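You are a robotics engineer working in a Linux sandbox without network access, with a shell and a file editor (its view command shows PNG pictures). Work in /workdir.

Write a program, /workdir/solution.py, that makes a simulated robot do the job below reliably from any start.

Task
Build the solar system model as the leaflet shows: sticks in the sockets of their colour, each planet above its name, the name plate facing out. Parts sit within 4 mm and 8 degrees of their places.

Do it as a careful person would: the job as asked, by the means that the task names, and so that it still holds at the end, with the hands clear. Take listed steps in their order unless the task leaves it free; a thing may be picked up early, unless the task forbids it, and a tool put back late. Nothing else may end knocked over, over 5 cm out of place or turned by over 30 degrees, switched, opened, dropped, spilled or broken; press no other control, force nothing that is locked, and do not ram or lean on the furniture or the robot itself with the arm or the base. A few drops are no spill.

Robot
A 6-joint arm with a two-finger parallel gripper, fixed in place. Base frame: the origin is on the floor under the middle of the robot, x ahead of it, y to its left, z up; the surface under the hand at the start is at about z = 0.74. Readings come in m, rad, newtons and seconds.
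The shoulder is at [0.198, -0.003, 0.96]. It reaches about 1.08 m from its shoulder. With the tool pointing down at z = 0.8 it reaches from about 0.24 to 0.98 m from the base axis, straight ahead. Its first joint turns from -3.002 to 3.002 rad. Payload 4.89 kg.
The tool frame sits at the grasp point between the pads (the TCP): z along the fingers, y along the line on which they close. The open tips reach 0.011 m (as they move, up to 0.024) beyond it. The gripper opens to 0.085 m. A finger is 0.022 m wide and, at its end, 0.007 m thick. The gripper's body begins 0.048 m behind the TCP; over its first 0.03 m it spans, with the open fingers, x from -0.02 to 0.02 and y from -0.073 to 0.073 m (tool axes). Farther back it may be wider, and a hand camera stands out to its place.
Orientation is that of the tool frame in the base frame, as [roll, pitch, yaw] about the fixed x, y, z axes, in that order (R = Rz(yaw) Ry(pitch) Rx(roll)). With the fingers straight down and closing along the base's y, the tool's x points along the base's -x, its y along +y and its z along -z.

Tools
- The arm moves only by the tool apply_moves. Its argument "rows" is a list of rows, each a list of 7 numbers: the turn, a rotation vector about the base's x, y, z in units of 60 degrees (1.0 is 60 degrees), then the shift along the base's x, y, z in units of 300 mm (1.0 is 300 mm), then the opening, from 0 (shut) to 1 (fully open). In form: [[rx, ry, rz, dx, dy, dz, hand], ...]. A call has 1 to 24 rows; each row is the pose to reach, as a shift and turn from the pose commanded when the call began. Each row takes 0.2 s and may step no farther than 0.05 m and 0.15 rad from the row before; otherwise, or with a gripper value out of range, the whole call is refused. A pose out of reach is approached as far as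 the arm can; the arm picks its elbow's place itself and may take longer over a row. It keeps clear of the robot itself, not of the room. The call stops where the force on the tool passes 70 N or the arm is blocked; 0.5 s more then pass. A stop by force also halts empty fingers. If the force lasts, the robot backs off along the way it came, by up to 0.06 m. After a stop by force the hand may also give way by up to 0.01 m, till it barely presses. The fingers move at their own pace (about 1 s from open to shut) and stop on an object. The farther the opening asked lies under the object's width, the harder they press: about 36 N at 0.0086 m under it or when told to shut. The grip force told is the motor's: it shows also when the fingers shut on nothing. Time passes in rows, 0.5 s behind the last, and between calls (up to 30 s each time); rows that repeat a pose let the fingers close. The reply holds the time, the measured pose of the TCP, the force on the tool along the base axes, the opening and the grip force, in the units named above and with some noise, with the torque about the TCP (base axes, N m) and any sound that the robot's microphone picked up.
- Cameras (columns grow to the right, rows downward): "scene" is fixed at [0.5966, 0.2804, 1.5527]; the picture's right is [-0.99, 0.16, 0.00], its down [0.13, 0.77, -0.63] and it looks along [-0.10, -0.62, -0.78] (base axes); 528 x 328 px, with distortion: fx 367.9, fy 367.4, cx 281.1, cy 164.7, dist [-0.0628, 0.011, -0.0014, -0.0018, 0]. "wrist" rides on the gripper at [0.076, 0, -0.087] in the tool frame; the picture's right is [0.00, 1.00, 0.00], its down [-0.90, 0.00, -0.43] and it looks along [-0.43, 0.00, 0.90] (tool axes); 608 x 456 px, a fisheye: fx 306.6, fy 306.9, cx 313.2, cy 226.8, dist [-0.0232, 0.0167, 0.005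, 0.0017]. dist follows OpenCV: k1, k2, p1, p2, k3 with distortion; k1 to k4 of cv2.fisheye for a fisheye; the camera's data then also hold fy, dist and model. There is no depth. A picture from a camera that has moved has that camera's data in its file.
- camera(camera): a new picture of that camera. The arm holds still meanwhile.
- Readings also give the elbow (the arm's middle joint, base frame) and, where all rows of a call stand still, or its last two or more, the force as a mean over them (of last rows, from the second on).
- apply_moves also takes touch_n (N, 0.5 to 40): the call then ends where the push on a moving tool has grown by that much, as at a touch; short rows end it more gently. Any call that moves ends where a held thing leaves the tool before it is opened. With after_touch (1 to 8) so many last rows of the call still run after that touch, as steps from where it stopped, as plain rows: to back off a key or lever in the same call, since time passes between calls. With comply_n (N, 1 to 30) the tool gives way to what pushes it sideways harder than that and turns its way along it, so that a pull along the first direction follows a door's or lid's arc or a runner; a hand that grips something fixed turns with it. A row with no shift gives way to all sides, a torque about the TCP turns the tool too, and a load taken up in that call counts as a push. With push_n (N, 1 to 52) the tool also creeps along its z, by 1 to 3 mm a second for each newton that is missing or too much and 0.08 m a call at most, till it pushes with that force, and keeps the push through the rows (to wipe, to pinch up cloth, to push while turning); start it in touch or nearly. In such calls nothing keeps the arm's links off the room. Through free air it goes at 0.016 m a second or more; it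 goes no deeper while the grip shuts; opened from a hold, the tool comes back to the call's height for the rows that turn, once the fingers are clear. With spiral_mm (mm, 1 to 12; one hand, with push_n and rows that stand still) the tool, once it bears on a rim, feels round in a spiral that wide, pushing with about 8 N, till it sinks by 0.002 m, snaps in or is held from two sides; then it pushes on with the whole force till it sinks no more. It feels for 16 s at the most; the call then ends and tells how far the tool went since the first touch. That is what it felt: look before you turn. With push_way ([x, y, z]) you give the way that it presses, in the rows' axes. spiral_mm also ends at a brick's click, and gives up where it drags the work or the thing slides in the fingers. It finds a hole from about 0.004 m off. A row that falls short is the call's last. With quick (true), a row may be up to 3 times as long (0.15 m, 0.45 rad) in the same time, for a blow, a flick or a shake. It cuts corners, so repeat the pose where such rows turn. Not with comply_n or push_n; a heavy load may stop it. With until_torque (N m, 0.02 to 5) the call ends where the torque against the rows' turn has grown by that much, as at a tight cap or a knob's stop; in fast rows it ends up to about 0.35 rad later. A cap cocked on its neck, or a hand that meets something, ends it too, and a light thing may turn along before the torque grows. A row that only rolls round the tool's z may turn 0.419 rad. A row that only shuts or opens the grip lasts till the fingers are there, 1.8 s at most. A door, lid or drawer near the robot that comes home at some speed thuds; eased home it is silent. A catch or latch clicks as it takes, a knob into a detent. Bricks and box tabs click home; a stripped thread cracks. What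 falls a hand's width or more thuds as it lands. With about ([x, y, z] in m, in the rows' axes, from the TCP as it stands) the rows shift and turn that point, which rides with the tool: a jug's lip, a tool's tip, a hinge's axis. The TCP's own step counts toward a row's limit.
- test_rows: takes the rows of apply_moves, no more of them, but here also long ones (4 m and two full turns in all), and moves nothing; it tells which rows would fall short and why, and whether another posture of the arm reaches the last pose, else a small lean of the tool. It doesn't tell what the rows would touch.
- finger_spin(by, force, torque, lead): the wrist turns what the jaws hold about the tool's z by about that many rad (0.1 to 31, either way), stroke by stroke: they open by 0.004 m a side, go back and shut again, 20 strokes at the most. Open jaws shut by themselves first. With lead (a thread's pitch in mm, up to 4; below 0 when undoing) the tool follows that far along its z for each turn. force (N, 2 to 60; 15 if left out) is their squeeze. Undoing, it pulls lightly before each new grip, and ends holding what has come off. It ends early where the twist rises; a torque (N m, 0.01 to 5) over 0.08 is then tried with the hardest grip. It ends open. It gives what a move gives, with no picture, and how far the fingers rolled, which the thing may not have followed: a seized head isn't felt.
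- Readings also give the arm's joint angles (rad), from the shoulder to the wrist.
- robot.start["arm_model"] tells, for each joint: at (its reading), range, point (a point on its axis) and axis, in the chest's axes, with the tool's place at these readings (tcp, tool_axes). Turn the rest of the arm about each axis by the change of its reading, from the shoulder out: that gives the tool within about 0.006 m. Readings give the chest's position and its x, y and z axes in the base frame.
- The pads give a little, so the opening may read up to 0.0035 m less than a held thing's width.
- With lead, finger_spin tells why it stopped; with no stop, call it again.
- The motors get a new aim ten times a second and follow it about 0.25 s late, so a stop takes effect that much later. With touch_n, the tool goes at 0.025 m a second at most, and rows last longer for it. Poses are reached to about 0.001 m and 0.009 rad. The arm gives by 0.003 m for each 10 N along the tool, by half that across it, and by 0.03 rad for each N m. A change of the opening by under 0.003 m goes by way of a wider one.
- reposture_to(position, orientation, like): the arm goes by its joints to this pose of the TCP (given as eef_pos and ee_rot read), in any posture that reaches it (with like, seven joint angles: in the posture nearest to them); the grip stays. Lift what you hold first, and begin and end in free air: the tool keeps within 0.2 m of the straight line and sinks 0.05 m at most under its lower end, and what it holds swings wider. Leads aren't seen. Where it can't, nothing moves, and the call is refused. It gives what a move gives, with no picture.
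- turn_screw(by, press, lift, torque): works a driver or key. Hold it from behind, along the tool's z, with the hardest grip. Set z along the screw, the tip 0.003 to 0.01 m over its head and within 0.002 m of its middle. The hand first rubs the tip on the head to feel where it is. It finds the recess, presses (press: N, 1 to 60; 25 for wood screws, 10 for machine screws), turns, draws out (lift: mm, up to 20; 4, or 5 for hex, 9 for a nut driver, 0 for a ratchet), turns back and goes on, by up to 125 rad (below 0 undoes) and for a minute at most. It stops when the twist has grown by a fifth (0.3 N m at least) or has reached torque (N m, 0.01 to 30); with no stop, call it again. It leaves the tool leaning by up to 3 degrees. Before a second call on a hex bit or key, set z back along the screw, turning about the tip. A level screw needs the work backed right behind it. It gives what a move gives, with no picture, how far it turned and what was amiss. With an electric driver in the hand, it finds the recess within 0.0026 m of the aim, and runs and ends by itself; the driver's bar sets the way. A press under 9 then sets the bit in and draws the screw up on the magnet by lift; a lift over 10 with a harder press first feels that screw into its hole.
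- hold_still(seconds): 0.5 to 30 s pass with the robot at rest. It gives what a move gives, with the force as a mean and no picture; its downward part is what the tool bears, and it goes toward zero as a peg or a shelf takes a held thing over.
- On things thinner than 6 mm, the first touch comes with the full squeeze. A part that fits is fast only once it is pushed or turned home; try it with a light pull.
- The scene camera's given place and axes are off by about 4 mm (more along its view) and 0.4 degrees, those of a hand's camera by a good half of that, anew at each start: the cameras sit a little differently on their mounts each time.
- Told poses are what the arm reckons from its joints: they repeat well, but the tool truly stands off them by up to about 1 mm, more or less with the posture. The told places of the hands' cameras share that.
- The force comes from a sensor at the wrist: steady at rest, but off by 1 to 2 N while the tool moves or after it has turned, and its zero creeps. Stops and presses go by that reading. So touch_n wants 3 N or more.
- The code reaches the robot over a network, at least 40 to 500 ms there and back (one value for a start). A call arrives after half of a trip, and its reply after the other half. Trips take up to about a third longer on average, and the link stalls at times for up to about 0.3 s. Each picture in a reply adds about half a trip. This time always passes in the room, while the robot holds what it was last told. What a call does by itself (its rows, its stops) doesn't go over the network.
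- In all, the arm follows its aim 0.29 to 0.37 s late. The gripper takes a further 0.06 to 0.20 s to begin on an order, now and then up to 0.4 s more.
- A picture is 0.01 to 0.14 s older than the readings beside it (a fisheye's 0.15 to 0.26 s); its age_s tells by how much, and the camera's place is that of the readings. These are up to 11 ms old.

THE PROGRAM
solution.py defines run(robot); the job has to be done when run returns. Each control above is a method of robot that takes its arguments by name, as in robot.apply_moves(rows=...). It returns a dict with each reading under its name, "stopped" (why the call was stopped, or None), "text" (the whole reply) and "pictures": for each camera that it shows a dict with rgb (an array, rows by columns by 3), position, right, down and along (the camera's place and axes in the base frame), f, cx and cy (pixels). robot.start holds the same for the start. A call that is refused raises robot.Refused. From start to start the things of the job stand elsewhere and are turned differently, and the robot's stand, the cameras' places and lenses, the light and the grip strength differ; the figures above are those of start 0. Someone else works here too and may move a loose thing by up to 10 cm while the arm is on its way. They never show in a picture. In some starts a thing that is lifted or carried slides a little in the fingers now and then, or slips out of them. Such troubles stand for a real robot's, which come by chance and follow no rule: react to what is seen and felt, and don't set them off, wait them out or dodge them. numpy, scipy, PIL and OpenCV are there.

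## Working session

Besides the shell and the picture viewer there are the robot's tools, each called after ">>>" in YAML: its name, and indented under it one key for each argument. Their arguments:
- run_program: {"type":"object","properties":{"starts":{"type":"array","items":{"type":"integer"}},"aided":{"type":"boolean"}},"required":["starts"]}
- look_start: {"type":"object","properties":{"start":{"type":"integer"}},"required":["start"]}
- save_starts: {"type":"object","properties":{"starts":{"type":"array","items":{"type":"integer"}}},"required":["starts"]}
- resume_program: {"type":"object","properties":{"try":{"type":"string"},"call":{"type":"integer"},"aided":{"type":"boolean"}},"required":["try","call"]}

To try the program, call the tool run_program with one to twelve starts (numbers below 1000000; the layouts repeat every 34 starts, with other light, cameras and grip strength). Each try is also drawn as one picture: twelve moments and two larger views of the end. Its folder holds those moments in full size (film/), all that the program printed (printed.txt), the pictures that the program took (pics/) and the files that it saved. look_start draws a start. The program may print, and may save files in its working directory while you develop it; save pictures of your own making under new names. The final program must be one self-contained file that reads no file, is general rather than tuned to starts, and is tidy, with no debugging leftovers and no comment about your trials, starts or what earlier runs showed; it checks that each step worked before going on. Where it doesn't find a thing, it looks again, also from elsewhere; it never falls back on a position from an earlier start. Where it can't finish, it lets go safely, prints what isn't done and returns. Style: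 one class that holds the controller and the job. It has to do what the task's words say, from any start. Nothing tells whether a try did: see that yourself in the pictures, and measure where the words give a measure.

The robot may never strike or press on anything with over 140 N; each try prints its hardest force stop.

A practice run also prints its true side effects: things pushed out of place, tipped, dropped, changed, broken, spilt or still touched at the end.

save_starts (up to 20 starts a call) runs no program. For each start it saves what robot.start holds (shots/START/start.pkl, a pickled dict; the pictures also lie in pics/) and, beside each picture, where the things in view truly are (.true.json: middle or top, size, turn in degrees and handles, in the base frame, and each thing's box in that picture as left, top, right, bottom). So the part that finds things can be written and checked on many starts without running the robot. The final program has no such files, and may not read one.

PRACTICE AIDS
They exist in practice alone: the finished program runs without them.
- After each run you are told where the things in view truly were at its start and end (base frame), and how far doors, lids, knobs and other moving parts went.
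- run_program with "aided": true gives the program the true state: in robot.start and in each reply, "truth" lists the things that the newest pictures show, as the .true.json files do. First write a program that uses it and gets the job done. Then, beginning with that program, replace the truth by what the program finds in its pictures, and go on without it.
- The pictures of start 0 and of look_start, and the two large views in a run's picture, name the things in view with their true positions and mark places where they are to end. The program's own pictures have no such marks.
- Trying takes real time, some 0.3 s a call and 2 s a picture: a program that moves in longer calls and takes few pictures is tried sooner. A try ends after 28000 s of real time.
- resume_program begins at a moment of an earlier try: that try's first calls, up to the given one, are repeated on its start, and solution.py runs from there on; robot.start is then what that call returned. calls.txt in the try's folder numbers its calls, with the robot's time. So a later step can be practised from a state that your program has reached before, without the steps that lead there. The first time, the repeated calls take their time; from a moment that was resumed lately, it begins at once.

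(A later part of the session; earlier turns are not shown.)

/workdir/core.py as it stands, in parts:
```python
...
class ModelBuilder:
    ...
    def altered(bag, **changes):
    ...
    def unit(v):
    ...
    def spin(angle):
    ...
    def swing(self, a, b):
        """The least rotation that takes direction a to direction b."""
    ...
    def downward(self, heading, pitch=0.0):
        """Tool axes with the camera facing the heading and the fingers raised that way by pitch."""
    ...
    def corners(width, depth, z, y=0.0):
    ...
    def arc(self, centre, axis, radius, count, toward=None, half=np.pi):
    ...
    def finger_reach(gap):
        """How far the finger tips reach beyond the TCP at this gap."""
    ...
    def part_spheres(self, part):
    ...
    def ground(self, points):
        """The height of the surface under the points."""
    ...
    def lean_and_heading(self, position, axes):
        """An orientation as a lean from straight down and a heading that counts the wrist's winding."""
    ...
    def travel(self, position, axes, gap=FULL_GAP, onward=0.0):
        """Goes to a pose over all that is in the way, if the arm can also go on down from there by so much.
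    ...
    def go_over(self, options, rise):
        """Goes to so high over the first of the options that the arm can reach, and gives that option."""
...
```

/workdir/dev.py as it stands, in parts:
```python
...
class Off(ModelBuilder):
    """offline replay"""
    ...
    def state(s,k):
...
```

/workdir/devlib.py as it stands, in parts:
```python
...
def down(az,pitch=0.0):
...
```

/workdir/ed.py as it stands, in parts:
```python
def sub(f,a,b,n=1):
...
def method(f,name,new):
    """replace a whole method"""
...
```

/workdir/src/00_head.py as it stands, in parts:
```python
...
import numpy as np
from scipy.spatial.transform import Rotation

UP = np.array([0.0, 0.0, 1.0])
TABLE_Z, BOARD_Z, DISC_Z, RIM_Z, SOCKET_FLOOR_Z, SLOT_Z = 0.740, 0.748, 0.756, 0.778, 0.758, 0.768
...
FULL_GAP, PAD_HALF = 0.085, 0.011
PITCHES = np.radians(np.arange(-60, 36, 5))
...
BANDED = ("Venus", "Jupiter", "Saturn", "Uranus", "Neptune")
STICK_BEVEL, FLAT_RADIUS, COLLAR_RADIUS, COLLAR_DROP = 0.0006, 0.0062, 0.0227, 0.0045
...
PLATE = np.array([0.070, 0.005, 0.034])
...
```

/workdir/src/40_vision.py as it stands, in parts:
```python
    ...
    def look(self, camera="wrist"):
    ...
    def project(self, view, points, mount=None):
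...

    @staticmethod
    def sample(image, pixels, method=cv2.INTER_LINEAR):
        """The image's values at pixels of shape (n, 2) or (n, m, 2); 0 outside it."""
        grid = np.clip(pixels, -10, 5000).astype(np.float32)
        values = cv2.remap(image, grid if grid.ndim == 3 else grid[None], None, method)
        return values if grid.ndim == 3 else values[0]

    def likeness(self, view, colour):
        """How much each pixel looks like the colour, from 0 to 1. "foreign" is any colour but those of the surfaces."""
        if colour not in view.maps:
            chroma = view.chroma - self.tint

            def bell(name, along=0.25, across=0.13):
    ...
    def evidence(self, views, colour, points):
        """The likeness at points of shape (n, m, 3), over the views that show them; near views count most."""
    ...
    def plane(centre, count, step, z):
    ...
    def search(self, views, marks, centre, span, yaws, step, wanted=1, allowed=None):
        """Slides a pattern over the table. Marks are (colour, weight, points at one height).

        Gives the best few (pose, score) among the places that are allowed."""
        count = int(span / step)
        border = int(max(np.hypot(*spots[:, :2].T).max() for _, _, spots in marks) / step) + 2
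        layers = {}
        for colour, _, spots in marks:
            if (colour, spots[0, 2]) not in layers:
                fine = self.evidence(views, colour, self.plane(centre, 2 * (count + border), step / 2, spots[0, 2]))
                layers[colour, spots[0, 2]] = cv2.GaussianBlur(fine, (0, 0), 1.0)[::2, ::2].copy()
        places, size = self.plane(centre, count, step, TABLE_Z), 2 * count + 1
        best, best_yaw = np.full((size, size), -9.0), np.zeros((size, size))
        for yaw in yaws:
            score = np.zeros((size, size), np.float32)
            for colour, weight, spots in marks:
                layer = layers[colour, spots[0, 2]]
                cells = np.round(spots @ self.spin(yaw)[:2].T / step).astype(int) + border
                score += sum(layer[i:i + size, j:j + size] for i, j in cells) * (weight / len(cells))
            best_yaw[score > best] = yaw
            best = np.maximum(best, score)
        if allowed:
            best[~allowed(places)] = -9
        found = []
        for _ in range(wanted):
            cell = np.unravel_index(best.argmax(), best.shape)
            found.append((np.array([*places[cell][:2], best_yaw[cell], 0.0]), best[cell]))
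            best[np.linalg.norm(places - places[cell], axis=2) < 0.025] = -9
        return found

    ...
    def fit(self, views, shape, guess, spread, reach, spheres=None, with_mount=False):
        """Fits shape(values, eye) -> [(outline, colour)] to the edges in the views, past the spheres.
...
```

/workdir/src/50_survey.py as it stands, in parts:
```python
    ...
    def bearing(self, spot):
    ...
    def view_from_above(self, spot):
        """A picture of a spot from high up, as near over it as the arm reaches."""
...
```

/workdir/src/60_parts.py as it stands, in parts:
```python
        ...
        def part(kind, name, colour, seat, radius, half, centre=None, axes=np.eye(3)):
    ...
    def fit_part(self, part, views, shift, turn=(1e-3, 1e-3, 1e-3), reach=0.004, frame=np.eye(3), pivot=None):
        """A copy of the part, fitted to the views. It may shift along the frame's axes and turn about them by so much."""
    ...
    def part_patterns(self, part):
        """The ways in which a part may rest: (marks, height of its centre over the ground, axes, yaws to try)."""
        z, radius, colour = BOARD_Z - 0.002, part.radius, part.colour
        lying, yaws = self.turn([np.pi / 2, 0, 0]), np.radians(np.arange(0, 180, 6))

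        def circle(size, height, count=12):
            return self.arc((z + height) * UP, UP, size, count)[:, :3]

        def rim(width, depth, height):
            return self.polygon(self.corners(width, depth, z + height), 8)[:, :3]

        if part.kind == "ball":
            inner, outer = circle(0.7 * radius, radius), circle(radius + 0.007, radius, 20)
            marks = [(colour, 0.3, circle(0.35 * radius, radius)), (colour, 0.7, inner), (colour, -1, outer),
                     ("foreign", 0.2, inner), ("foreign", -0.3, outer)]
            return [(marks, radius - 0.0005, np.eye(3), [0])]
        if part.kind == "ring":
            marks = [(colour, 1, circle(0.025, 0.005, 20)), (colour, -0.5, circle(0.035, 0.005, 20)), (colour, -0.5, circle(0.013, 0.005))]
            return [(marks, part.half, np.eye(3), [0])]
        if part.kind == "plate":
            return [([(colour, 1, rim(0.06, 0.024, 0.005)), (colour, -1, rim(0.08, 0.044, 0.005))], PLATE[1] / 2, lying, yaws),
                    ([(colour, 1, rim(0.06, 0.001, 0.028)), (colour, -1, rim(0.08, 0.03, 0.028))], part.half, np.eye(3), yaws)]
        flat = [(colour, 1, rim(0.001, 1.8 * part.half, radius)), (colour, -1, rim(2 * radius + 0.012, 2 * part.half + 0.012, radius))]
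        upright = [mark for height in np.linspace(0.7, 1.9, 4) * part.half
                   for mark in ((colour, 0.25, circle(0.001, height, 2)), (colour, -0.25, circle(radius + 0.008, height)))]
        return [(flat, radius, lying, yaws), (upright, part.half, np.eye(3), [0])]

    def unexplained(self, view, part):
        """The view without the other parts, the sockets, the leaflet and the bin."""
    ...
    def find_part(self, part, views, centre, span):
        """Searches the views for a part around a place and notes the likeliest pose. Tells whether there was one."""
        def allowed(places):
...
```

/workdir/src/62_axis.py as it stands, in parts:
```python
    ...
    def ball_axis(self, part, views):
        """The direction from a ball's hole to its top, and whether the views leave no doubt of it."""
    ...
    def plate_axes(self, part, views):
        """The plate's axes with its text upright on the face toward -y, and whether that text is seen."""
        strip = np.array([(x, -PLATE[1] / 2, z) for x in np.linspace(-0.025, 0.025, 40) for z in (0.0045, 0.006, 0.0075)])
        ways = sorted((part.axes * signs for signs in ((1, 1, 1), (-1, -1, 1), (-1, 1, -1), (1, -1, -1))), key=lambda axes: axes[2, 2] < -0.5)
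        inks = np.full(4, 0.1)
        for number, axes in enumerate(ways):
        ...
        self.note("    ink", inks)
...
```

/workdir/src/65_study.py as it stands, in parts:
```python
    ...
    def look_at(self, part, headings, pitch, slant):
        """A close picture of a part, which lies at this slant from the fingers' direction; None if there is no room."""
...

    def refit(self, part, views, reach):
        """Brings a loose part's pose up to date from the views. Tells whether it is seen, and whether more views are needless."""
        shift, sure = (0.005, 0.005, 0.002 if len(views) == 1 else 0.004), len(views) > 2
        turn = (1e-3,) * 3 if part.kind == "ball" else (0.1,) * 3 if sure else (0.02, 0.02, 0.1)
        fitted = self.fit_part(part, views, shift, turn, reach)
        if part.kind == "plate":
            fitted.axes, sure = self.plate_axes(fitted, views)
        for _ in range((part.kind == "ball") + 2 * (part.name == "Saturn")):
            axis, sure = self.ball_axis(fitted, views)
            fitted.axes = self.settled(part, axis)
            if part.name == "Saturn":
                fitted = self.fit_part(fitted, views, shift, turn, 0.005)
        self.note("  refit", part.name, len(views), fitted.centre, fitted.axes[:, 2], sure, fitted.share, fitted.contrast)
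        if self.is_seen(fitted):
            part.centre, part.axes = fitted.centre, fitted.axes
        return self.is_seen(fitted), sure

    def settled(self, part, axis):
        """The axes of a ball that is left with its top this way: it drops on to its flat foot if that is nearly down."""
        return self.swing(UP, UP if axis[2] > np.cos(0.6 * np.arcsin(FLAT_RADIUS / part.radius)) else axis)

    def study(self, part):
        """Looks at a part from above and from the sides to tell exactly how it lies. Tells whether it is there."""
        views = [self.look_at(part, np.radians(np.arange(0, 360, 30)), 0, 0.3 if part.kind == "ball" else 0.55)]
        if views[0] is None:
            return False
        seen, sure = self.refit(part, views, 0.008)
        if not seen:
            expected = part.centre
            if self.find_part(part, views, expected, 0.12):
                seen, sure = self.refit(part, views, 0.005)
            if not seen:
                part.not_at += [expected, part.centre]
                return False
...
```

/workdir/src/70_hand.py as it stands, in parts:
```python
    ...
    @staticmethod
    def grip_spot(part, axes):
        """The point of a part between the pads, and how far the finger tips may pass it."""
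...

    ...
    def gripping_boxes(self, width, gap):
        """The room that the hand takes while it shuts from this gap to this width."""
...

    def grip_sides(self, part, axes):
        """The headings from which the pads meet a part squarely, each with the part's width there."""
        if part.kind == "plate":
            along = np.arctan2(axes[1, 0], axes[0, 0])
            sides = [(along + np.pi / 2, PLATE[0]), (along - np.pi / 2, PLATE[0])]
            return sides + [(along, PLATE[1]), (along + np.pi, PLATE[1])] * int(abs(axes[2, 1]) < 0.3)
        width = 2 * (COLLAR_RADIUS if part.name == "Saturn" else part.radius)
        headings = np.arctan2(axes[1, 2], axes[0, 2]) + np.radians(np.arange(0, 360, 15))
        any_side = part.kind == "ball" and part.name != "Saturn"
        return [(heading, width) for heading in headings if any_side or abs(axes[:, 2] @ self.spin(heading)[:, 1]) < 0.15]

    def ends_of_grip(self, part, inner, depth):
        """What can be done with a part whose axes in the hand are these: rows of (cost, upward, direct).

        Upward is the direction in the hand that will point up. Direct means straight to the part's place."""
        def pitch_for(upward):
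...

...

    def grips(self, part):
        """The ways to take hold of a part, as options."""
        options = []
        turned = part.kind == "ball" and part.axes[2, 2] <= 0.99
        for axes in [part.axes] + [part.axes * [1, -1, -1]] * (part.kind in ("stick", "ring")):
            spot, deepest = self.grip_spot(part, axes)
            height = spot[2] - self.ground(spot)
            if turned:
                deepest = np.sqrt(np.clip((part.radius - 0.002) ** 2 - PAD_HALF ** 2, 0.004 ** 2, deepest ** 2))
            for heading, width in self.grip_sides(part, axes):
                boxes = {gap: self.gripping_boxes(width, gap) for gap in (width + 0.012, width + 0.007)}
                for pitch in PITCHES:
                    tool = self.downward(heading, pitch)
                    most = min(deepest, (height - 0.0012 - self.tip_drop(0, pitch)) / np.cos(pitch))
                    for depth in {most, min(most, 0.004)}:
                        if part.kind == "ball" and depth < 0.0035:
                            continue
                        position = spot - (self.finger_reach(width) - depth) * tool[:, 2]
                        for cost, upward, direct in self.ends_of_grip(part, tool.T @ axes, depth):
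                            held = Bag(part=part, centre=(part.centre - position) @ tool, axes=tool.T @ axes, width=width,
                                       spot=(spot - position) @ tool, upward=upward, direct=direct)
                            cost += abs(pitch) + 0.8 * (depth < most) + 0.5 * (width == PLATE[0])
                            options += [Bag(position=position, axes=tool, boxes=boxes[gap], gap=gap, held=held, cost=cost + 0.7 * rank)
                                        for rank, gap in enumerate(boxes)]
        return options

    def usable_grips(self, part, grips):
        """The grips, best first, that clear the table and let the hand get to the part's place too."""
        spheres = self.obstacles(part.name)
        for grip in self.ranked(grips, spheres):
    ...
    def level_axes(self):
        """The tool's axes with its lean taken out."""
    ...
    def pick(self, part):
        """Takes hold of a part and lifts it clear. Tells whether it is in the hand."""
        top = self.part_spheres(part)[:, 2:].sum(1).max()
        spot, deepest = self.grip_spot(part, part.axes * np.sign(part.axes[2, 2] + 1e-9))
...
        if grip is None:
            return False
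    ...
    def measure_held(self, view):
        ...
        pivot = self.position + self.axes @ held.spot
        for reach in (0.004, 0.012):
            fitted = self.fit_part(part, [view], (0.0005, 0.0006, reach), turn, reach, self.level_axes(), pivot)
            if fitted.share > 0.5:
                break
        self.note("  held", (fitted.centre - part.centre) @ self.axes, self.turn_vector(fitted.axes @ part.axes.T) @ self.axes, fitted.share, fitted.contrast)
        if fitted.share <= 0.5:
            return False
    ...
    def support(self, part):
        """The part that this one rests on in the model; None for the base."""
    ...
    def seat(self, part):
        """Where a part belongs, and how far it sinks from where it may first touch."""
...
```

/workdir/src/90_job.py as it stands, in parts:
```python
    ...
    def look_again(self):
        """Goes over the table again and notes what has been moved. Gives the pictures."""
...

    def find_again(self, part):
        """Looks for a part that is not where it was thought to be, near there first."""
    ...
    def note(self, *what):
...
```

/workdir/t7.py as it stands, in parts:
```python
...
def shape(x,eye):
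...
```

```bash
cd /workdir; cat > e1.py <<'E'
from ed import *
# --- seeing
method('65_study.py','is_seen','''
    @staticmethod
    def is_seen(fitted):
        return fitted.share > 0.35 and fitted.contrast > 0.05 and fitted.share + fitted.contrast > 0.7
''')
sub('70_hand.py','''        for reach in (0.004, 0.012):
            fitted = self.fit_part(part, [view], (0.0005, 0.0006, reach), turn, reach, self.level_axes(), pivot)
            if fitted.share > 0.5:
                break
''','''        near, far = (self.fit_part(part, [view], (0.0005, 0.0006, reach), turn, reach, self.level_axes(), pivot) for reach in (0.003, 0.012))
        fitted = far if far.share > near.share + 0.12 else near
''')
sub('70_hand.py','if fitted.share <= 0.5:','if fitted.share + fitted.contrast < 0.65:')
method('65_study.py','settled','''
    def settled(self, part, axis):
        """The axes of a ball that is left with its top this way: it drops on to its flat foot if that is nearly down."""
        return self.swing(UP, UP if axis[2] > part.half / part.radius else axis)
''')
# --- search on the ground
sub('40_vision.py','''        """Slides a pattern over the table. Marks are (colour, weight, points at one height).

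        Gives the best few (pose, score) among the places that are allowed."""''','''        """Slides a pattern over the table. Marks are (colour, weight, points at one height).

        Gives the best few (pose, score). With allowed, a test of places, heights count from the ground."""''')
sub('40_vision.py','''                fine = self.evidence(views, colour, self.plane(centre, 2 * (count + border), step / 2, spots[0, 2]))
''','''                points = self.plane(centre, 2 * (count + border), step / 2, spots[0, 2])
                points[..., 2] += self.ground(points) if allowed else 0
                fine = self.evidence(views, colour, points)
''')
sub('60_parts.py','z, radius, colour = BOARD_Z - 0.002, part.radius, part.colour','radius, colour = part.radius, part.colour')
sub('60_parts.py','self.arc((z + height) * UP','self.arc(height * UP')
sub('60_parts.py','self.corners(width, depth, z + height)','self.corners(width, depth, height)')
# --- carving
sub('00_head.py','from scipy.spatial','from scipy import ndimage\nfrom scipy.spatial')
sub('65_study.py','''    def study(self, part):''','''    def carve(self, part, views):
        """A copy of the part, posed along the space that all the views show in its colour."""
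        step, size = 0.0025, max(part.half, part.radius)
        points = np.array([self.plane(part.centre, int(size / step) + 10, step, z) for z in TABLE_Z + np.arange(0.001, 0.03 + 2 * size, step)])
        total, weights = 0.4 * np.log(0.1), 0.4
        for view in views:
            pixels = self.project(view, points.reshape(len(points), -1, 3))
            weight = self.sample(self.unexplained(view, part).free, pixels)
            total, weights = total + weight * np.log(0.05 + self.sample(self.likeness(view, part.colour), pixels)), weights + weight
        solid = np.exp(total / weights).reshape(points.shape[:3]) * (points[..., 2] > self.ground(points))
        inside = solid >= 0.5 * solid.max()
        lumps = ndimage.label(ndimage.binary_dilation(inside, iterations=3))[0][inside]
        spots = points[inside][lumps == np.bincount(lumps).argmax()]
        thin, _, long = np.linalg.eigh((spots - spots.mean(0)).T @ (spots - spots.mean(0)))[1].T
        axes = dict(stick=(thin, np.cross(long, thin), long), ring=(long, np.cross(thin, long), thin))
        axes = np.column_stack(axes.get(part.kind, (long, thin, np.cross(long, thin))))
        return self.altered(part, centre=np.percentile(spots @ axes, [3, 97], axis=0).mean(0) @ axes.T, axes=axes)

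    def study_ball(self, part, views):
        """Adds pictures from the sides until it is plain where the ball's hole is. Tells whether the ball is seen."""
        seen = self.refit(part, views, 0.008)[0]
        if not seen and self.find_part(part, views, part.centre, 0.12):
            seen = self.refit(part, views, 0.005)[0]
        if seen:
            for view in self.side_views(part, part.axes[:, 2] * (-1 if part.name in BANDED and part.axes[2, 2] > 0 else 1)):
                views.append(view)
                seen, sure = self.refit(part, views, 0.004)
                if sure or not seen:
                    break
        return seen

    def study_shape(self, part, views):
        """Adds pictures from all sides and fits a stick, the ring or the plate to them. Tells whether it is seen."""
        views += self.side_views(part, part.axes[:, 1] + 0.5 * part.axes[:, 0])
        guesses = [part, self.fit_part(part, views[:1], (0.005, 0.005, 0.001), (0.01, 0.01, 0.1), 0.008), self.carve(part, views)]
        fits = [self.fit_part(guess, views, (0.004,) * 3, (0.1,) * 3, reach) for guess, reach in zip(guesses, (0.003, 0.003, 0.007))]
        for fitted in fits:
            self.note("  shape", part.name, len(views), fitted.centre, fitted.axes[:, 2], fitted.share, fitted.contrast)
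        fitted = max(fits, key=lambda fit: fit.share + fit.contrast)
        fitted = self.fit_part(fitted, views, (0.002,) * 3, (0.05,) * 3, 0.002)
        if self.is_seen(fitted):
            part.centre, part.axes = fitted.centre, self.plate_axes(fitted, views) if part.kind == "plate" else fitted.axes
        return self.is_seen(fitted)

    def side_views(self, part, toward):
        """Pictures of a part from four sides, where there is room; the first looks this way unless that is steep."""
        first = np.arctan2(toward[1], toward[0]) if np.hypot(*toward[:2]) > 0.5 else self.lean_and_heading(self.position, self.axes)[1]
        return filter(None, (self.look_at(part, first + np.radians([side, side - 20, side + 20]), 0.35, 0.65) for side in (0, 90, 180, 270)))

    def study(self, part):''')
method('65_study.py','study','''
    def study(self, part):
        """Looks at a part from above and from the sides to tell exactly how it lies. Tells whether it is there."""
        expected, ball = part.centre, part.kind == "ball"
        views = [self.look_at(part, np.radians(np.arange(0, 360, 30)), 0, 0.3 if ball else 0.5) or self.view_from_above(expected)]
        if (self.study_ball if ball else self.study_shape)(part, views):
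            part.views = views
            return True
        part.not_at += [expected, part.centre]
        return False
''')
method('65_study.py','refit','''
    def refit(self, part, views, reach):
        """Brings a ball's pose up to date from the views. Tells whether it is seen, and whether its top is known."""
        shift = (0.005, 0.005, 0.002 if len(views) == 1 else 0.004)
        fitted = self.fit_part(part, views, shift, reach=reach)
        for _ in range(3 if part.name == "Saturn" else 1):
            axis, sure = self.ball_axis(fitted, views)
            fitted.axes = self.settled(part, axis)
            fitted = self.fit_part(fitted, views, shift, reach=0.004)
        self.note("  refit", part.name, len(views), fitted.centre, fitted.axes[:, 2], sure, fitted.share, fitted.contrast)
        if self.is_seen(fitted):
            part.centre, part.axes = fitted.centre, fitted.axes
        return self.is_seen(fitted), sure
''')
sub('62_axis.py','''on the face toward -y, and whether that text is seen."""''','''on the face toward -y; if no text shows, it is on a face that is not seen."""''')
sub('62_axis.py','return ways[inks.argmax()], inks.max() > 0.13','return ways[inks.argmax()]')
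# --- grips
method('70_hand.py','grip_spot','''
    @staticmethod
    def grip_spots(part, axes):
        """Points of a part to have between the pads, each with how far the finger tips may pass it. The first is the usual one."""
        along, _, axis = axes.T
        if part.kind == "stick":
            others = np.arange(part.half - 0.003, -0.001, -0.008) if abs(axis[2]) < 0.9 else []
            return [(part.centre + rise * axis, min(0.018, 2 * part.half - 0.04)) for rise in (part.half - 0.015, *others)]
        if part.kind == "plate":
            return [(part.centre + shift, 0.005) for shift in ((part.half - 0.007) * axis, 0, 0.022 * along, -0.022 * along)]
        return [(part.centre - COLLAR_DROP * axis * (part.name == "Saturn"), 0.012 if part.kind == "ball" else 0.006)]
''')
method('70_hand.py','grip_sides','''
    def grip_sides(self, part, axes):
        """The headings from which the pads meet a part squarely, each with the part's width there."""
        def across(direction, width):
            heading = np.arctan2(direction[1], direction[0]) + np.pi / 2
            return [(heading, width), (heading - np.pi, width)] if abs(direction[2]) < 0.3 else []

        if part.kind == "plate":
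            return [side for direction, width in zip(axes.T, PLATE) for side in across(direction, width)]
        width = 2 * (COLLAR_RADIUS if part.name == "Saturn" else part.radius)
        headings = np.arctan2(axes[1, 2], axes[0, 2]) + np.radians(np.arange(0, 360, 15))
        any_side = part.kind == "ball" and part.name != "Saturn"
        sides = [(heading, width) for heading in headings if any_side or abs(axes[:, 2] @ self.spin(heading)[:, 1]) < 0.15]
        return sides + (across(axes[:, 2], 2 * part.half) if part.kind == "stick" and part.half < 0.037 else [])
''')
method('70_hand.py','ends_of_grip','''
    def ends_of_grip(self, part, inner, tips, usual):
        """What can be done with a part whose axes in the hand are these: rows of (cost, upward, direct).

        Upward is the direction in the hand that will point up, and direct means straight to the part's place.
        Tips are the corners of a finger tip, from the part's centre. Only the usual grip serves to stand a part up."""
        def lean(upward):
            pitch = np.arctan2(-upward[0], -upward[2])
            return abs(pitch) if PITCHES[0] - 0.03 < pitch < PITCHES[-1] + 0.03 and abs(upward[1]) < 0.3 else np.inf

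        axis = inner[:, 2]
        if part.kind != "ball" or part.axes[2, 2] > 0.999:
            ends = [(lean(axis), axis, True), (4 + lean(axis), axis, False)] if usual else []
            if part.kind == "stick":
                flat = self.unit(np.cross(axis, [0, 1, 0]) if abs(axis[1]) < 0.3 else tips[2])
                ends += [(9 + 3 * lean(side), side, False) for side in (flat, -flat)]
            elif part.kind == "plate":
                ends += [(9 + 3 * lean(face), face, False) for face in (inner[:, 1], -inner[:, 1])]
            return [end for end in ends if end[0] < np.inf]
        pitches = np.linspace(PITCHES[0], PITCHES[-1], 96)
        upwards = np.column_stack([-np.sin(pitches), 0 * pitches, -np.cos(pitches)])
        tilts = np.arccos(np.clip(upwards @ axis, -1, 1))
        costs = np.where(tilts < 0.6 * np.arcsin(FLAT_RADIUS / part.radius), 8 * tilts, 3 + 4 * tilts + 5 * (tilts < 1.3))
        costs += 0.5 * np.abs(pitches) + 99 * ((upwards @ tips[:2].T).min(1) < 0.0012 - part.radius)
        return [(costs.min(), upwards[costs.argmin()], False)]
''')
method('70_hand.py','grips','''
    def grips(self, part):
        """The ways to take hold of a part, as options."""
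        options = []
        for axes in [part.axes] + [part.axes * [1, -1, -1]] * (part.kind in ("stick", "ring")):
            for heading, width in self.grip_sides(part, axes):
                boxes = {gap: self.gripping_boxes(width, gap) for gap in (width + 0.012, width + 0.006)}
                for number, (spot, deepest) in enumerate(self.grip_spots(part, axes)):
                    spot = spot - self.spin(heading)[:, 1] * ((spot - part.centre) @ self.spin(heading)[:, 1])
                    for pitch in PITCHES[::2] if number else PITCHES:
                        tool = self.downward(heading, pitch)
                        for depth, penalty in self.grip_depths(part, spot, deepest, pitch):
                            position = spot - (self.finger_reach(width) - depth) * tool[:, 2]
                            tips = (spot - part.centre) @ tool + [(-PAD_HALF, 0, depth), (PAD_HALF, 0, depth)]
                            for cost, upward, direct in self.ends_of_grip(part, tool.T @ axes, np.vstack([tips, tool[2]]), not number):
                                held = Bag(part=part, centre=(part.centre - position) @ tool, axes=tool.T @ axes, width=width,
                                           spot=(spot - position) @ tool, upward=upward, direct=direct)
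                                cost += abs(pitch) + penalty + 0.5 * (width > 0.06) + 10 * np.linalg.norm(spot - part.centre) * bool(number)
                                options += [Bag(position=position, axes=tool, boxes=boxes[gap], gap=gap, held=held, cost=cost + 0.7 * rank)
                                            for rank, gap in enumerate(boxes)]
        return options

    def grip_depths(self, part, spot, deepest, pitch):
        """How far the finger tips may pass the gripped point without meeting the ground: rows of (depth, cost)."""
        most = min(deepest, (spot[2] - self.ground(spot) - 0.0012 - PAD_HALF * abs(np.sin(pitch))) / np.cos(pitch))
        if most > 0.005:
            return [(most, 0.0), (0.004, 0.8)] + [((most + 0.004) / 2, 0.3)] * int(most > 0.01)
        return [(most, 0.0)] if most > 0.0035 or part.kind != "ball" else []
''')
sub('70_hand.py','''    @staticmethod
    def tip_drop(depth, pitch):
        """How far the lowest corner of a finger tip lies under the gripped point."""
        return depth * np.cos(pitch) + PAD_HALF * np.abs(np.sin(pitch))

''','')
sub('70_hand.py','''        top = self.part_spheres(part)[:, 2:].sum(1).max()
        spot, deepest = self.grip_spot(part, part.axes * np.sign(part.axes[2, 2] + 1e-9))
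        grip = self.go_over(self.usable_grips(part, self.grips(part)), top - spot[2] + deepest + 0.022)
''','''        grip = self.go_over(self.usable_grips(part, self.grips(part)), 0.034 + (part.radius if part.kind == "ball" else 0.018))
''')
method('90_job.py','find_again','''
    def look_around(self, spot):
        """Pictures of a spot from three sides, from just above everything."""
        return [self.look() for heading in self.bearing(spot) + np.radians([-120, 0, 120])
                if self.travel(np.append(spot[:2], 0.97), self.downward(heading))]

    def find_again(self, part):
        """Looks for a part that is not where it was thought to be, near there first."""
        near = [] if part.centre is None else self.look_around(part.centre)
        views = near + self.look_again()
        if part.kept and self.is_seen(self.fit_part(part, views, (0.002, 0.002, 0.0005), (0.03,) * 3)):
            return True
        part.kept = False
        if self.find_part(part, views, part.centre, 0.2) if near else False:
            return True
        if self.find_part(part, views, self.things["table"], 0.62):
            return True
        part.not_at = []
        return False
''')
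E
python3 e1.py; ./mk.sh; cat > t12.py <<'E'
from dev import *
o=Off('018_start1',30)
for name,c,ax in [('red stick of Mars',[0.457,-0.32,0.76],[1,-.2,0]),('green stick of Jupiter',[0.3,-0.3,0.744],[1,1,0]),('Mars',[0.3,-0.3,0.7525],[1,1,-1]),('Saturn',[0.3,-0.2,0.758],[0,0,1]),('Sun',[0.3,-0.2,0.768],[0,1,0]),('ring',[0.3,-0.2,0.7425],[0,0,1]),('name plate',[0.3,-0.2,0.7425],[0,1,0]),('red stick of Mercury',None,None),('name plate',None,None)]:
    o.state(30); p=[q for q in o.parts if q.name==name][0]
    if c: p.centre=np.array(c); p.axes=o.swing(UP,o.unit(ax))
    if name in('Mars','Saturn','Sun','ring'): 
        u=o.support(p); 
        if name=='ring': w=o.support(u); w.centre=o.seat(w)[0]
        u.centre=o.seat(u)[0]; u.axes=np.eye(3)
    t=time.time(); G=o.grips(p); t1=time.time(); g=next(o.usable_grips(p,G),None)
    print(name,len(G),'%.2f %.2f'%(t1-t,time.time()-t1),g and (round(g.cost,2),round(g.room,4),g.held.width,g.held.direct,g.held.upward,g.axes[:,2],g.held.spot,g.held.centre))
E
python3 t12.py
```

```text
red stick of Mars 832 0.03 0.54 (np.float64(9.22), np.float64(0.0011), 0.008, False, array([ 0.,  0., -1.]), array([ 0.,  0., -1.]), array([0.    , 0.    , 0.0217]), array([0.022 , 0.    , 0.0217]))
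green stick of Jupiter 672 0.03 0.06 (np.float64(1.57), np.float64(0.0125), 0.008, True, array([ 0.866, -0.   , -0.5  ]), array([-0.3536, -0.3536, -0.866 ]), array([-0.    ,  0.    ,  0.0276]), array([-0.026 ,  0.    ,  0.0426]))
Mars 1872 0.07 0.02 (np.float64(8.92), np.float64(0.0357), 0.025, False, array([ 0.3746, -0.    , -0.9272]), array([-0.25 , -0.433, -0.866]), array([0.    , 0.    , 0.0174]), array([0.    , 0.    , 0.0174]))
Saturn 4320 0.06 0.06 (np.float64(0.0), np.float64(0.0248), 0.0454, True, array([ 0.,  0., -1.]), array([ 0.,  0., -1.]), array([0.    , 0.    , 0.0099]), array([0.    , 0.    , 0.0054]))
Sun 2880 0.09 0.01 (np.float64(1.27), np.float64(0.0209), 0.056, False, array([-0.5736,  0.    , -0.8192]), array([-0.    , -0.8192, -0.5736]), array([ 0.   , -0.   ,  0.008]), array([ 0.   , -0.   ,  0.008]))
ring 1920 0.06 0.06 (np.float64(0.0), np.float64(0.0209), 0.0594, True, array([ 0.,  0., -1.]), array([ 0.,  0., -1.]), array([0.   , 0.   , 0.018]), array([0.   , 0.   , 0.018]))
name plate 416 0.01 0.01 (np.float64(2.07), np.float64(0.0189), np.float64(0.07), True, array([-0.5736,  0.    , -0.8192]), array([-0.    , -0.8192, -0.5736]), array([-0.    , -0.    ,  0.0299]), array([ 0.0057, -0.    ,  0.0381]))
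red stick of Mercury 6720 0.16 0.30 (np.float64(0.3), np.float64(0.0097), 0.008, True, array([ 0.,  0., -1.]), array([ 0.,  0., -1.]), array([0.    , 0.    , 0.0175]), array([0.    , 0.    , 0.0275]))
name plate 360 0.02 0.06 (np.float64(0.35), np.float64(0.0083), np.float64(0.005), True, array([ 0.1736,  0.    , -0.9848]), array([ 0.1166,  0.1287, -0.9848]), array([0.    , 0.    , 0.0194]), array([-0.0017,  0.    ,  0.0293]))
```

```bash
cd /workdir && wc -l src/*.py && cat mk.sh && cat src/00_head.py src/10_geom.py src/20_world.py
```

```text
   83 src/00_head.py
  101 src/10_geom.py
  127 src/20_world.py
  207 src/30_motion.py
  210 src/40_vision.py
  154 src/50_survey.py
  148 src/60_parts.py
  107 src/62_axis.py
   94 src/65_study.py
  350 src/70_hand.py
  136 src/90_job.py
 1717 total
#!/bin/bash
cd /workdir; cat src/[0-9]*.py > core.py; python3 -c "import core"
"""Builds the solar system model in the order of its leaflet.

The hand camera finds the things on the table by colour and measures them by fitting their known
outlines to its pictures. Grips and routes are chosen against a simple model of the table top.
Every part is measured again in the hand, lowered until it is felt to sit, and looked at afterwards.
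Lengths are in metres and angles in radians, unless a line says otherwise.
"""
import heapq
from itertools import islice
from types import SimpleNamespace as Bag

import cv2
import numpy as np
from scipy import ndimage
from scipy.spatial.transform import Rotation

UP = np.array([0.0, 0.0, 1.0])
TABLE_Z, BOARD_Z, DISC_Z, RIM_Z, SOCKET_FLOOR_Z, SLOT_Z = 0.740, 0.748, 0.756, 0.778, 0.758, 0.768
OVERVIEW_Z = 1.07
TIME_LIMIT = 5400
FULL_GAP, PAD_HALF = 0.085, 0.011
PITCHES = np.radians(np.arange(-60, 36, 5))
CAMERA = np.array([0.076, 0.0, -0.087])
TRIALS = np.array([(0, 0), (2, 0), (-2, 0), (0, 2), (0, -2), (4, 0), (-4, 0)]) / 1000

# Colours as (log red/green, log blue/green), measured from the colour of the table top.
TABLE_TINT = (-0.04, -0.10)
COLOURS = dict(
    table=(0.0, 0.0), wood=(0.24, -0.26), navy=(-0.01, 0.39), paper=(0.06, 0.01), cloth=(-0.45, 0.30),
    red=(0.98, -0.06), yellow=(0.22, -1.35), green=(-0.52, -0.55), blue=(-0.34, 0.68), white=(0.07, 0.01),
    grey=(0.075, 0.02), cream=(0.13, -0.18), ocean=(-0.55, 0.57), rust=(0.99, -0.23), brown=(0.43, -0.39),
    gold=(0.21, -0.80), teal=(-0.64, 0.04), purple=(0.26, 0.82), orange=(0.58, -1.08), ivory=(0.12, -0.08),
    land=(-0.58, -0.40))
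VIVID = 0.9
SECOND_SHADE = dict(white="ivory", ocean="land")

# The base, in its own frame: name -> (orbit radius, bearing in degrees, colour of socket and stick).
SOCKETS = dict(
    Mercury=(0.054, 247.5, "red"), Mars=(0.080, 292.5, "red"), Venus=(0.062, 22.5, "yellow"),
    Earth=(0.070, 157.5, "yellow"), Jupiter=(0.090, 67.5, "green"), Saturn=(0.099, 202.5, "green"),
    Uranus=(0.108, 337.5, "blue"), Neptune=(0.117, 112.5, "blue"), Sun=(0.0, 0.0, "white"))
DISC_RADIUS, SLOT_Y = 0.135, -0.116

# The parts. Sticks: colour -> (radius, length). Balls: name -> (colour, radius, depth of the hole).
STICKS = dict(red=(0.004, 0.05), yellow=(0.004, 0.07), green=(0.004, 0.09), blue=(0.004, 0.11), white=(0.006, 0.13))
BALLS = dict(
    Mercury=("grey", 0.011, 0.012), Mars=("rust", 0.0125, 0.012), Venus=("cream", 0.014, 0.012),
    Earth=("ocean", 0.015, 0.012), Jupiter=("brown", 0.024, 0.012), Saturn=("gold", 0.019, 0.012),
    Uranus=("teal", 0.0175, 0.012), Neptune=("purple", 0.017, 0.012), Sun=("orange", 0.028, 0.017))
BANDED = ("Venus", "Jupiter", "Saturn", "Uranus", "Neptune")
STICK_BEVEL, FLAT_RADIUS, COLLAR_RADIUS, COLLAR_DROP = 0.0006, 0.0062, 0.0227, 0.0045
RING_OUTER, RING_INNER, RING_THICKNESS = 0.0297, 0.0197, 0.005
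PLATE = np.array([0.070, 0.005, 0.034])

# The other things on the table, each in its own frame.
SIZES = dict(table=(1.2, 0.8), rack=(0.20, 0.22), tray=(0.24, 0.30), bin=(0.215, 0.272))
CUPS = [("green", -0.075, 0.025), ("yellow", -0.025, 0.025), ("blue", 0.025, 0.025), ("red", 0.075, 0.025),
        ("yellow", -0.075, -0.03), ("blue", -0.025, -0.03), ("red", 0.025, -0.03), ("green", 0.075, -0.03),
        ("white", 0.0, 0.08)]
PEGS = [(x, y) for x in (-0.08, 0.0, 0.08) for y in (-0.055, 0.0245, 0.11)]
CUP_Z, PEG_Z, HOLDER_Y, HOLDER_Z, PEDESTAL_Y, BIN_Z = 0.766, 0.768, -0.085, 0.760, -0.113, 0.83
LEAFLET_WIDTH, LEAFLET_HEIGHT, LEAFLET_LEAN = 0.42, 0.30, 0.524


def run(robot):
    ModelBuilder(robot).build()


class ModelBuilder:
    """The controller and the job."""

    def __init__(self, robot):
        self.robot = robot
        self.reading = robot.start
        self.opening = min(robot.start["finger_gap"], FULL_GAP)
        self.arm = self.arm_lengths(robot.start)
        self.mount = np.zeros(6)
        self.tint = np.array(TABLE_TINT, np.float32)
        self.shapes = {name: self.thing_spheres(name) for name in ("table", "base", "rack", "tray", "leaflet", "bin")}
        self.things = {}
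        self.parts = []
        self.held = None

    # ------------------------------------------------------------------ geometry

    @staticmethod
    def altered(bag, **changes):
        return Bag(**{**vars(bag), **changes})

    @staticmethod
    def unit(v):
        v = np.asarray(v, float)
        return v / (np.linalg.norm(v, axis=-1, keepdims=True) + 1e-12)

    @staticmethod
    def wrap(angle):
        return (angle + np.pi) % (2 * np.pi) - np.pi

    @staticmethod
    def spin(angle):
        c, s = np.cos(angle), np.sin(angle)
        return np.array([[c, -s, 0], [s, c, 0], [0, 0, 1.0]])

    @staticmethod
    def turn(vector):
        return cv2.Rodrigues(np.asarray(vector, float))[0]

    @staticmethod
    def turn_vector(matrix):
        return Rotation.from_matrix(matrix).as_rotvec()

    def swing(self, a, b):
        """The least rotation that takes direction a to direction b."""
        axis = np.cross(a, b)
        if np.linalg.norm(axis) < 1e-9:
            axis = np.cross(a, [0.6, 0.8, 0.0]) * 1e-3 * (np.dot(a, b) < 0)
        return self.turn(self.unit(axis) * np.arccos(np.clip(np.dot(a, b), -1, 1)))

    def downward(self, heading, pitch=0.0):
        """Tool axes with the camera facing the heading and the fingers raised that way by pitch."""
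        c, s = np.cos(pitch), np.sin(pitch)
        return self.spin(heading) @ np.array([[-c, 0, s], [0, 1, 0], [-s, 0, -c]])

    def place_in(self, pose, points):
        """Points given in the frame of a thing at pose (x, y, yaw, rise), in the base frame."""
        return np.asarray(points, float) @ self.spin(pose[2]).T + [pose[0], pose[1], pose[3]]

    def local(self, name, points):
        pose = self.things[name]
        return (np.asarray(points, float) - [pose[0], pose[1], pose[3]]) @ self.spin(pose[2])

    @staticmethod
    def socket_spot(name, z):
        radius, bearing, _ = SOCKETS[name]
        return np.array([radius * np.cos(np.radians(bearing)), radius * np.sin(np.radians(bearing)), z])

    @staticmethod
    def corners(width, depth, z, y=0.0):
        return np.array([[a * width / 2, y + b * depth / 2, z] for a, b in ((-1, -1), (1, -1), (1, 1), (-1, 1))])

    @staticmethod
    def leaflet_spots(across, up):
        across, up = np.broadcast_arrays(across, up)
        spots = [across, up * np.sin(LEAFLET_LEAN), TABLE_Z + 0.004 + up * np.cos(LEAFLET_LEAN)]
        return np.stack(spots, -1).reshape(-1, 3)

    # Outlines are rows of (point, tangent, weight) and run counter-clockwise as the camera sees them.

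    def arc(self, centre, axis, radius, count, toward=None, half=np.pi):
        u = np.asarray((0.31, 0.9, 0.3) if toward is None else toward, float)
        u = self.unit(u - axis * (u @ axis))
        v = np.array([axis[1] * u[2] - axis[2] * u[1], axis[2] * u[0] - axis[0] * u[2], axis[0] * u[1] - axis[1] * u[0]])
        a = half * ((2 * np.arange(count)[:, None] + 1) / count - 1)
        return np.hstack([centre + radius * (np.cos(a) * u + np.sin(a) * v), np.cos(a) * v - np.sin(a) * u,
                          np.ones((count, 1))])

    def line(self, a, b, count):
        t = np.linspace(0.08, 0.92, count)[:, None]
        return np.hstack([a + t * (b - a), np.tile(np.append(self.unit(b - a), 1.0), (count, 1))])

    def polygon(self, corners, count):
        return np.vstack([self.line(a, b, count) for a, b in zip(corners, np.roll(corners, -1, 0))])

    def ball_outline(self, centre, radius, eye, count=48):
        ratio = radius / np.linalg.norm(eye - centre)
        axis = self.unit(eye - centre)
        return self.arc(centre + axis * radius * ratio, axis, radius * np.sqrt(1 - ratio ** 2), count)

    def rod_outline(self, foot, top, radius, eye, count=12, ends=(True, True)):
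        axis = self.unit(top - foot)
        front = self.unit(eye - foot - axis * ((eye - foot) @ axis))
        side = np.cross(axis, front) * radius
        pieces = [self.line(foot + side, top + side, count), self.line(top - side, foot - side, count)]
        for end, out, wanted in ((foot, -axis, ends[0]), (top, axis, ends[1])):
            if wanted:
                sign = 1.0 if (eye - end) @ out > 0 else -1.0
                pieces.append(self.arc(end, sign * out, radius, 8, -sign * front, 1.1))
        return np.vstack(pieces)


    def box_outline(self, centre, axes, size, sides):
        """The outline of a box whose faces on these sides (signs along its axes) are turned to the camera."""
        corners = np.array([(1, 1, -1), (1, -1, -1), (1, -1, 1), (-1, -1, 1), (-1, 1, 1), (-1, 1, -1)]) * sides * size / 2
        return self.polygon(centre + corners[::-int(np.prod(sides))] @ axes.T, 10)
    # ------------------------------------------------------------------ what is in the way

    @staticmethod
    def finger_reach(gap):
        """How far the finger tips reach beyond the TCP at this gap."""
        return np.sqrt(0.0575 ** 2 - (gap / 2 - 0.0057) ** 2) - 0.033

    def hand_boxes(self, gap):
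        """The hand as rounded boxes in the tool frame: rows of (low corner, high corner, rounding)."""
        y, z = gap / 2, self.finger_reach(gap)
        finger = np.array([
            [-0.011, y, z - 0.012, 0.011, y + 0.0075, z, 0],
            [-0.011, y, z - 0.038, 0.011, y + 0.015, z - 0.012, 0],
            [-0.0195, y, z - 0.058, 0.0195, y + 0.033, z - 0.038, 0],
            [-0.0195, 0, z - 0.075, 0.0195, min(y + 0.05, 0.075), z - 0.058, 0]])
        other = finger[:, [0, 4, 2, 3, 1, 5, 6]] * [1, -1, 1, 1, -1, 1, 1]
        body = [[-0.02, -0.074, -0.097, 0.02, 0.074, z - 0.075, 0],
                [-0.055, -0.022, -0.11, 0.04, 0.022, -0.072, 0],
                [0.04, -0.01, -0.118, 0.08, 0.01, -0.092, 0],
                [0.074, -0.008, -0.105, 0.093, 0.008, -0.086, 0.009],
                [0, 0, -0.26, 0, 0, -0.11, 0.043]]
        return np.vstack([finger, other, body])

    @staticmethod
    def chain(a, b, radius, spacing=None):
        a, b = np.asarray(a, float), np.asarray(b, float)
        count = int(np.linalg.norm(b - a) / (spacing or radius)) + 2
        return np.column_stack([np.linspace(a, b, count), np.full(count, radius)])

    def loop(self, corners, radius, spacing=None):
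        return np.vstack([self.chain(a, b, radius, spacing) for a, b in zip(corners, np.roll(corners, -1, 0))])

    def hoop(self, centre, axis, radius, thickness, count):
        return np.column_stack([self.arc(np.asarray(centre, float), axis, radius, count)[:, :3], np.full(count, thickness)])

    def thing_spheres(self, name):
        """A thing on the table as spheres (x, y, z, radius) in its own frame."""
        if name == "base":
            spheres = [self.hoop([0, 0, DISC_Z - 0.008], UP, DISC_RADIUS - 0.007, 0.008, 130),
                       self.loop(self.corners(0.074, 0.009, SLOT_Z - 0.004, SLOT_Y), 0.004)]
            for socket in SOCKETS:
                radius = 0.009 if socket == "Sun" else 0.006
                spheres += [self.hoop(self.socket_spot(socket, RIM_Z - d), UP, radius, 0.0033, 10) for d in (0.003, 0.009, 0.016)]
        elif name == "rack":
            spheres = [self.loop(self.corners(0.192, 0.212, BOARD_Z - 0.004), 0.004),
                       self.loop(self.corners(0.076, 0.009, HOLDER_Z - 0.004, HOLDER_Y), 0.004)]
            for colour, x, y in CUPS:
                spheres += [self.hoop([x, y, CUP_Z - d], UP, STICKS[colour][0] + 0.002, 0.0033, 10) for d in (0.003, 0.01)]
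        elif name == "tray":
            spheres = [self.loop(self.corners(0.232, 0.292, BOARD_Z - 0.004), 0.004),
                       self.hoop([0, PEDESTAL_Y, BOARD_Z + 0.004], UP, 0.019, 0.004, 30),
                       self.hoop([0, PEDESTAL_Y, BOARD_Z + 0.009], UP, 0.013, 0.005, 16)]
            spheres += [self.chain([x, y, BOARD_Z], [x, y, PEG_Z - 0.003], 0.0038) for x, y in PEGS]
        elif name == "bin":
            width, depth = SIZES["bin"]
            spheres = [self.loop(self.corners(width - 0.008, depth - 0.008, z), 0.007, 0.009)
                       for z in np.arange(BIN_Z - 0.004, TABLE_Z, -0.014)]
            spheres += [self.chain([x, -0.09, BIN_Z - 0.01], [x, 0.09, BIN_Z - 0.01], 0.035) for x in (-0.06, 0, 0.06)]
        elif name == "leaflet":
            across = np.linspace(-0.5, 0.5, 36) * (LEAFLET_WIDTH - 0.006)
            sheet = self.leaflet_spots(across, np.linspace(0, LEAFLET_HEIGHT, 26)[:, None]) + [0, 0.005, -0.003]
            spheres = [np.column_stack([sheet, np.full(len(sheet), 0.009)])]
        else:
            spheres = [np.empty((0, 4))]
        return np.vstack(spheres)

    def part_spheres(self, part):
        centre, (along, _, axis) = part.centre, part.axes.T
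        if part.kind == "stick":
            half = axis * (part.half - part.radius / 2)
            return self.chain(centre - half, centre + half, part.radius * 1.08)
        if part.kind == "ring":
            return self.hoop(centre, axis, RING_OUTER - 0.003, 0.0035, 48)
        if part.kind == "plate":
            rim = self.corners(PLATE[0] - 0.004, PLATE[2] - 0.004, 0)[:, :2] @ [along, axis]
            return self.loop(centre + rim, 0.003)
        return np.array([[*centre, COLLAR_RADIUS if part.name == "Saturn" else part.radius]])

    def obstacles(self, *left_out):
        """All that is known to stand on the table, but for the things and parts named, as spheres."""
        spheres = [np.empty((0, 4))]
        for name, pose in self.things.items():
            if name not in left_out:
                own = self.shapes[name]
                spheres.append(np.column_stack([self.place_in(pose, own[:, :3]), own[:, 3]]))
        for part in self.parts:
            if part.centre is not None and part.name not in left_out and not (self.held and self.held.part is part):
                spheres.append(self.part_spheres(part))
        return np.vstack(spheres)

    def inside(self, name, points):
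        """How far within a thing's footprint the points lie."""
        spots = self.local(name, points)[..., :2]
        if name == "base":
            return DISC_RADIUS - np.linalg.norm(spots, axis=-1)
        if name == "leaflet":
            return ([LEAFLET_WIDTH / 2, 0.095] - np.abs(spots - [0, 0.095])).min(-1)
        return (np.array(SIZES[name]) / 2 - np.abs(spots)).min(-1)

    def ground(self, points):
        """The height of the surface under the points."""
        height = np.full(np.shape(points)[:-1], TABLE_Z)
        for name, z in (("leaflet", TABLE_Z + 0.003), ("rack", BOARD_Z), ("tray", BOARD_Z), ("base", DISC_Z)):
            if name in self.things:
                height = np.where(self.inside(name, points) > 0, z, height)
        return height

    @staticmethod
    def clearance(position, axes, boxes, spheres, limit=0.04):
        """The least distance between the boxes, carried at this pose, and the spheres."""
        spots = (spheres[:, :3] - position) @ axes
        pad = boxes[:, 6:] + limit
        near = ((spots + spheres[:, 3:] > (boxes[:, :3] - pad).min(0))
                & (spots - spheres[:, 3:] < (boxes[:, 3:6] + pad).max(0))).all(1)
        if not near.any():
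            return limit
        spots = spots[near, None]
        out = np.maximum(boxes[:, :3] - spots, spots - boxes[:, 3:6])
        distance = np.linalg.norm(np.maximum(out, 0), axis=2) + np.minimum(out.max(2), 0)
        return min(limit, (distance - boxes[:, 6] - spheres[near, 3:]).min())

    def headroom(self, position, axes, boxes):
        """The least height of the boxes, carried at this pose, over the surfaces under them."""
        picks = np.array([[a, b, c] for a in (0, 3) for b in (1, 4) for c in (2, 5)])
        spots = position + boxes[:, picks] @ axes.T
        return (spots[..., 2] - boxes[:, 6:] - self.ground(spots)).min()
```

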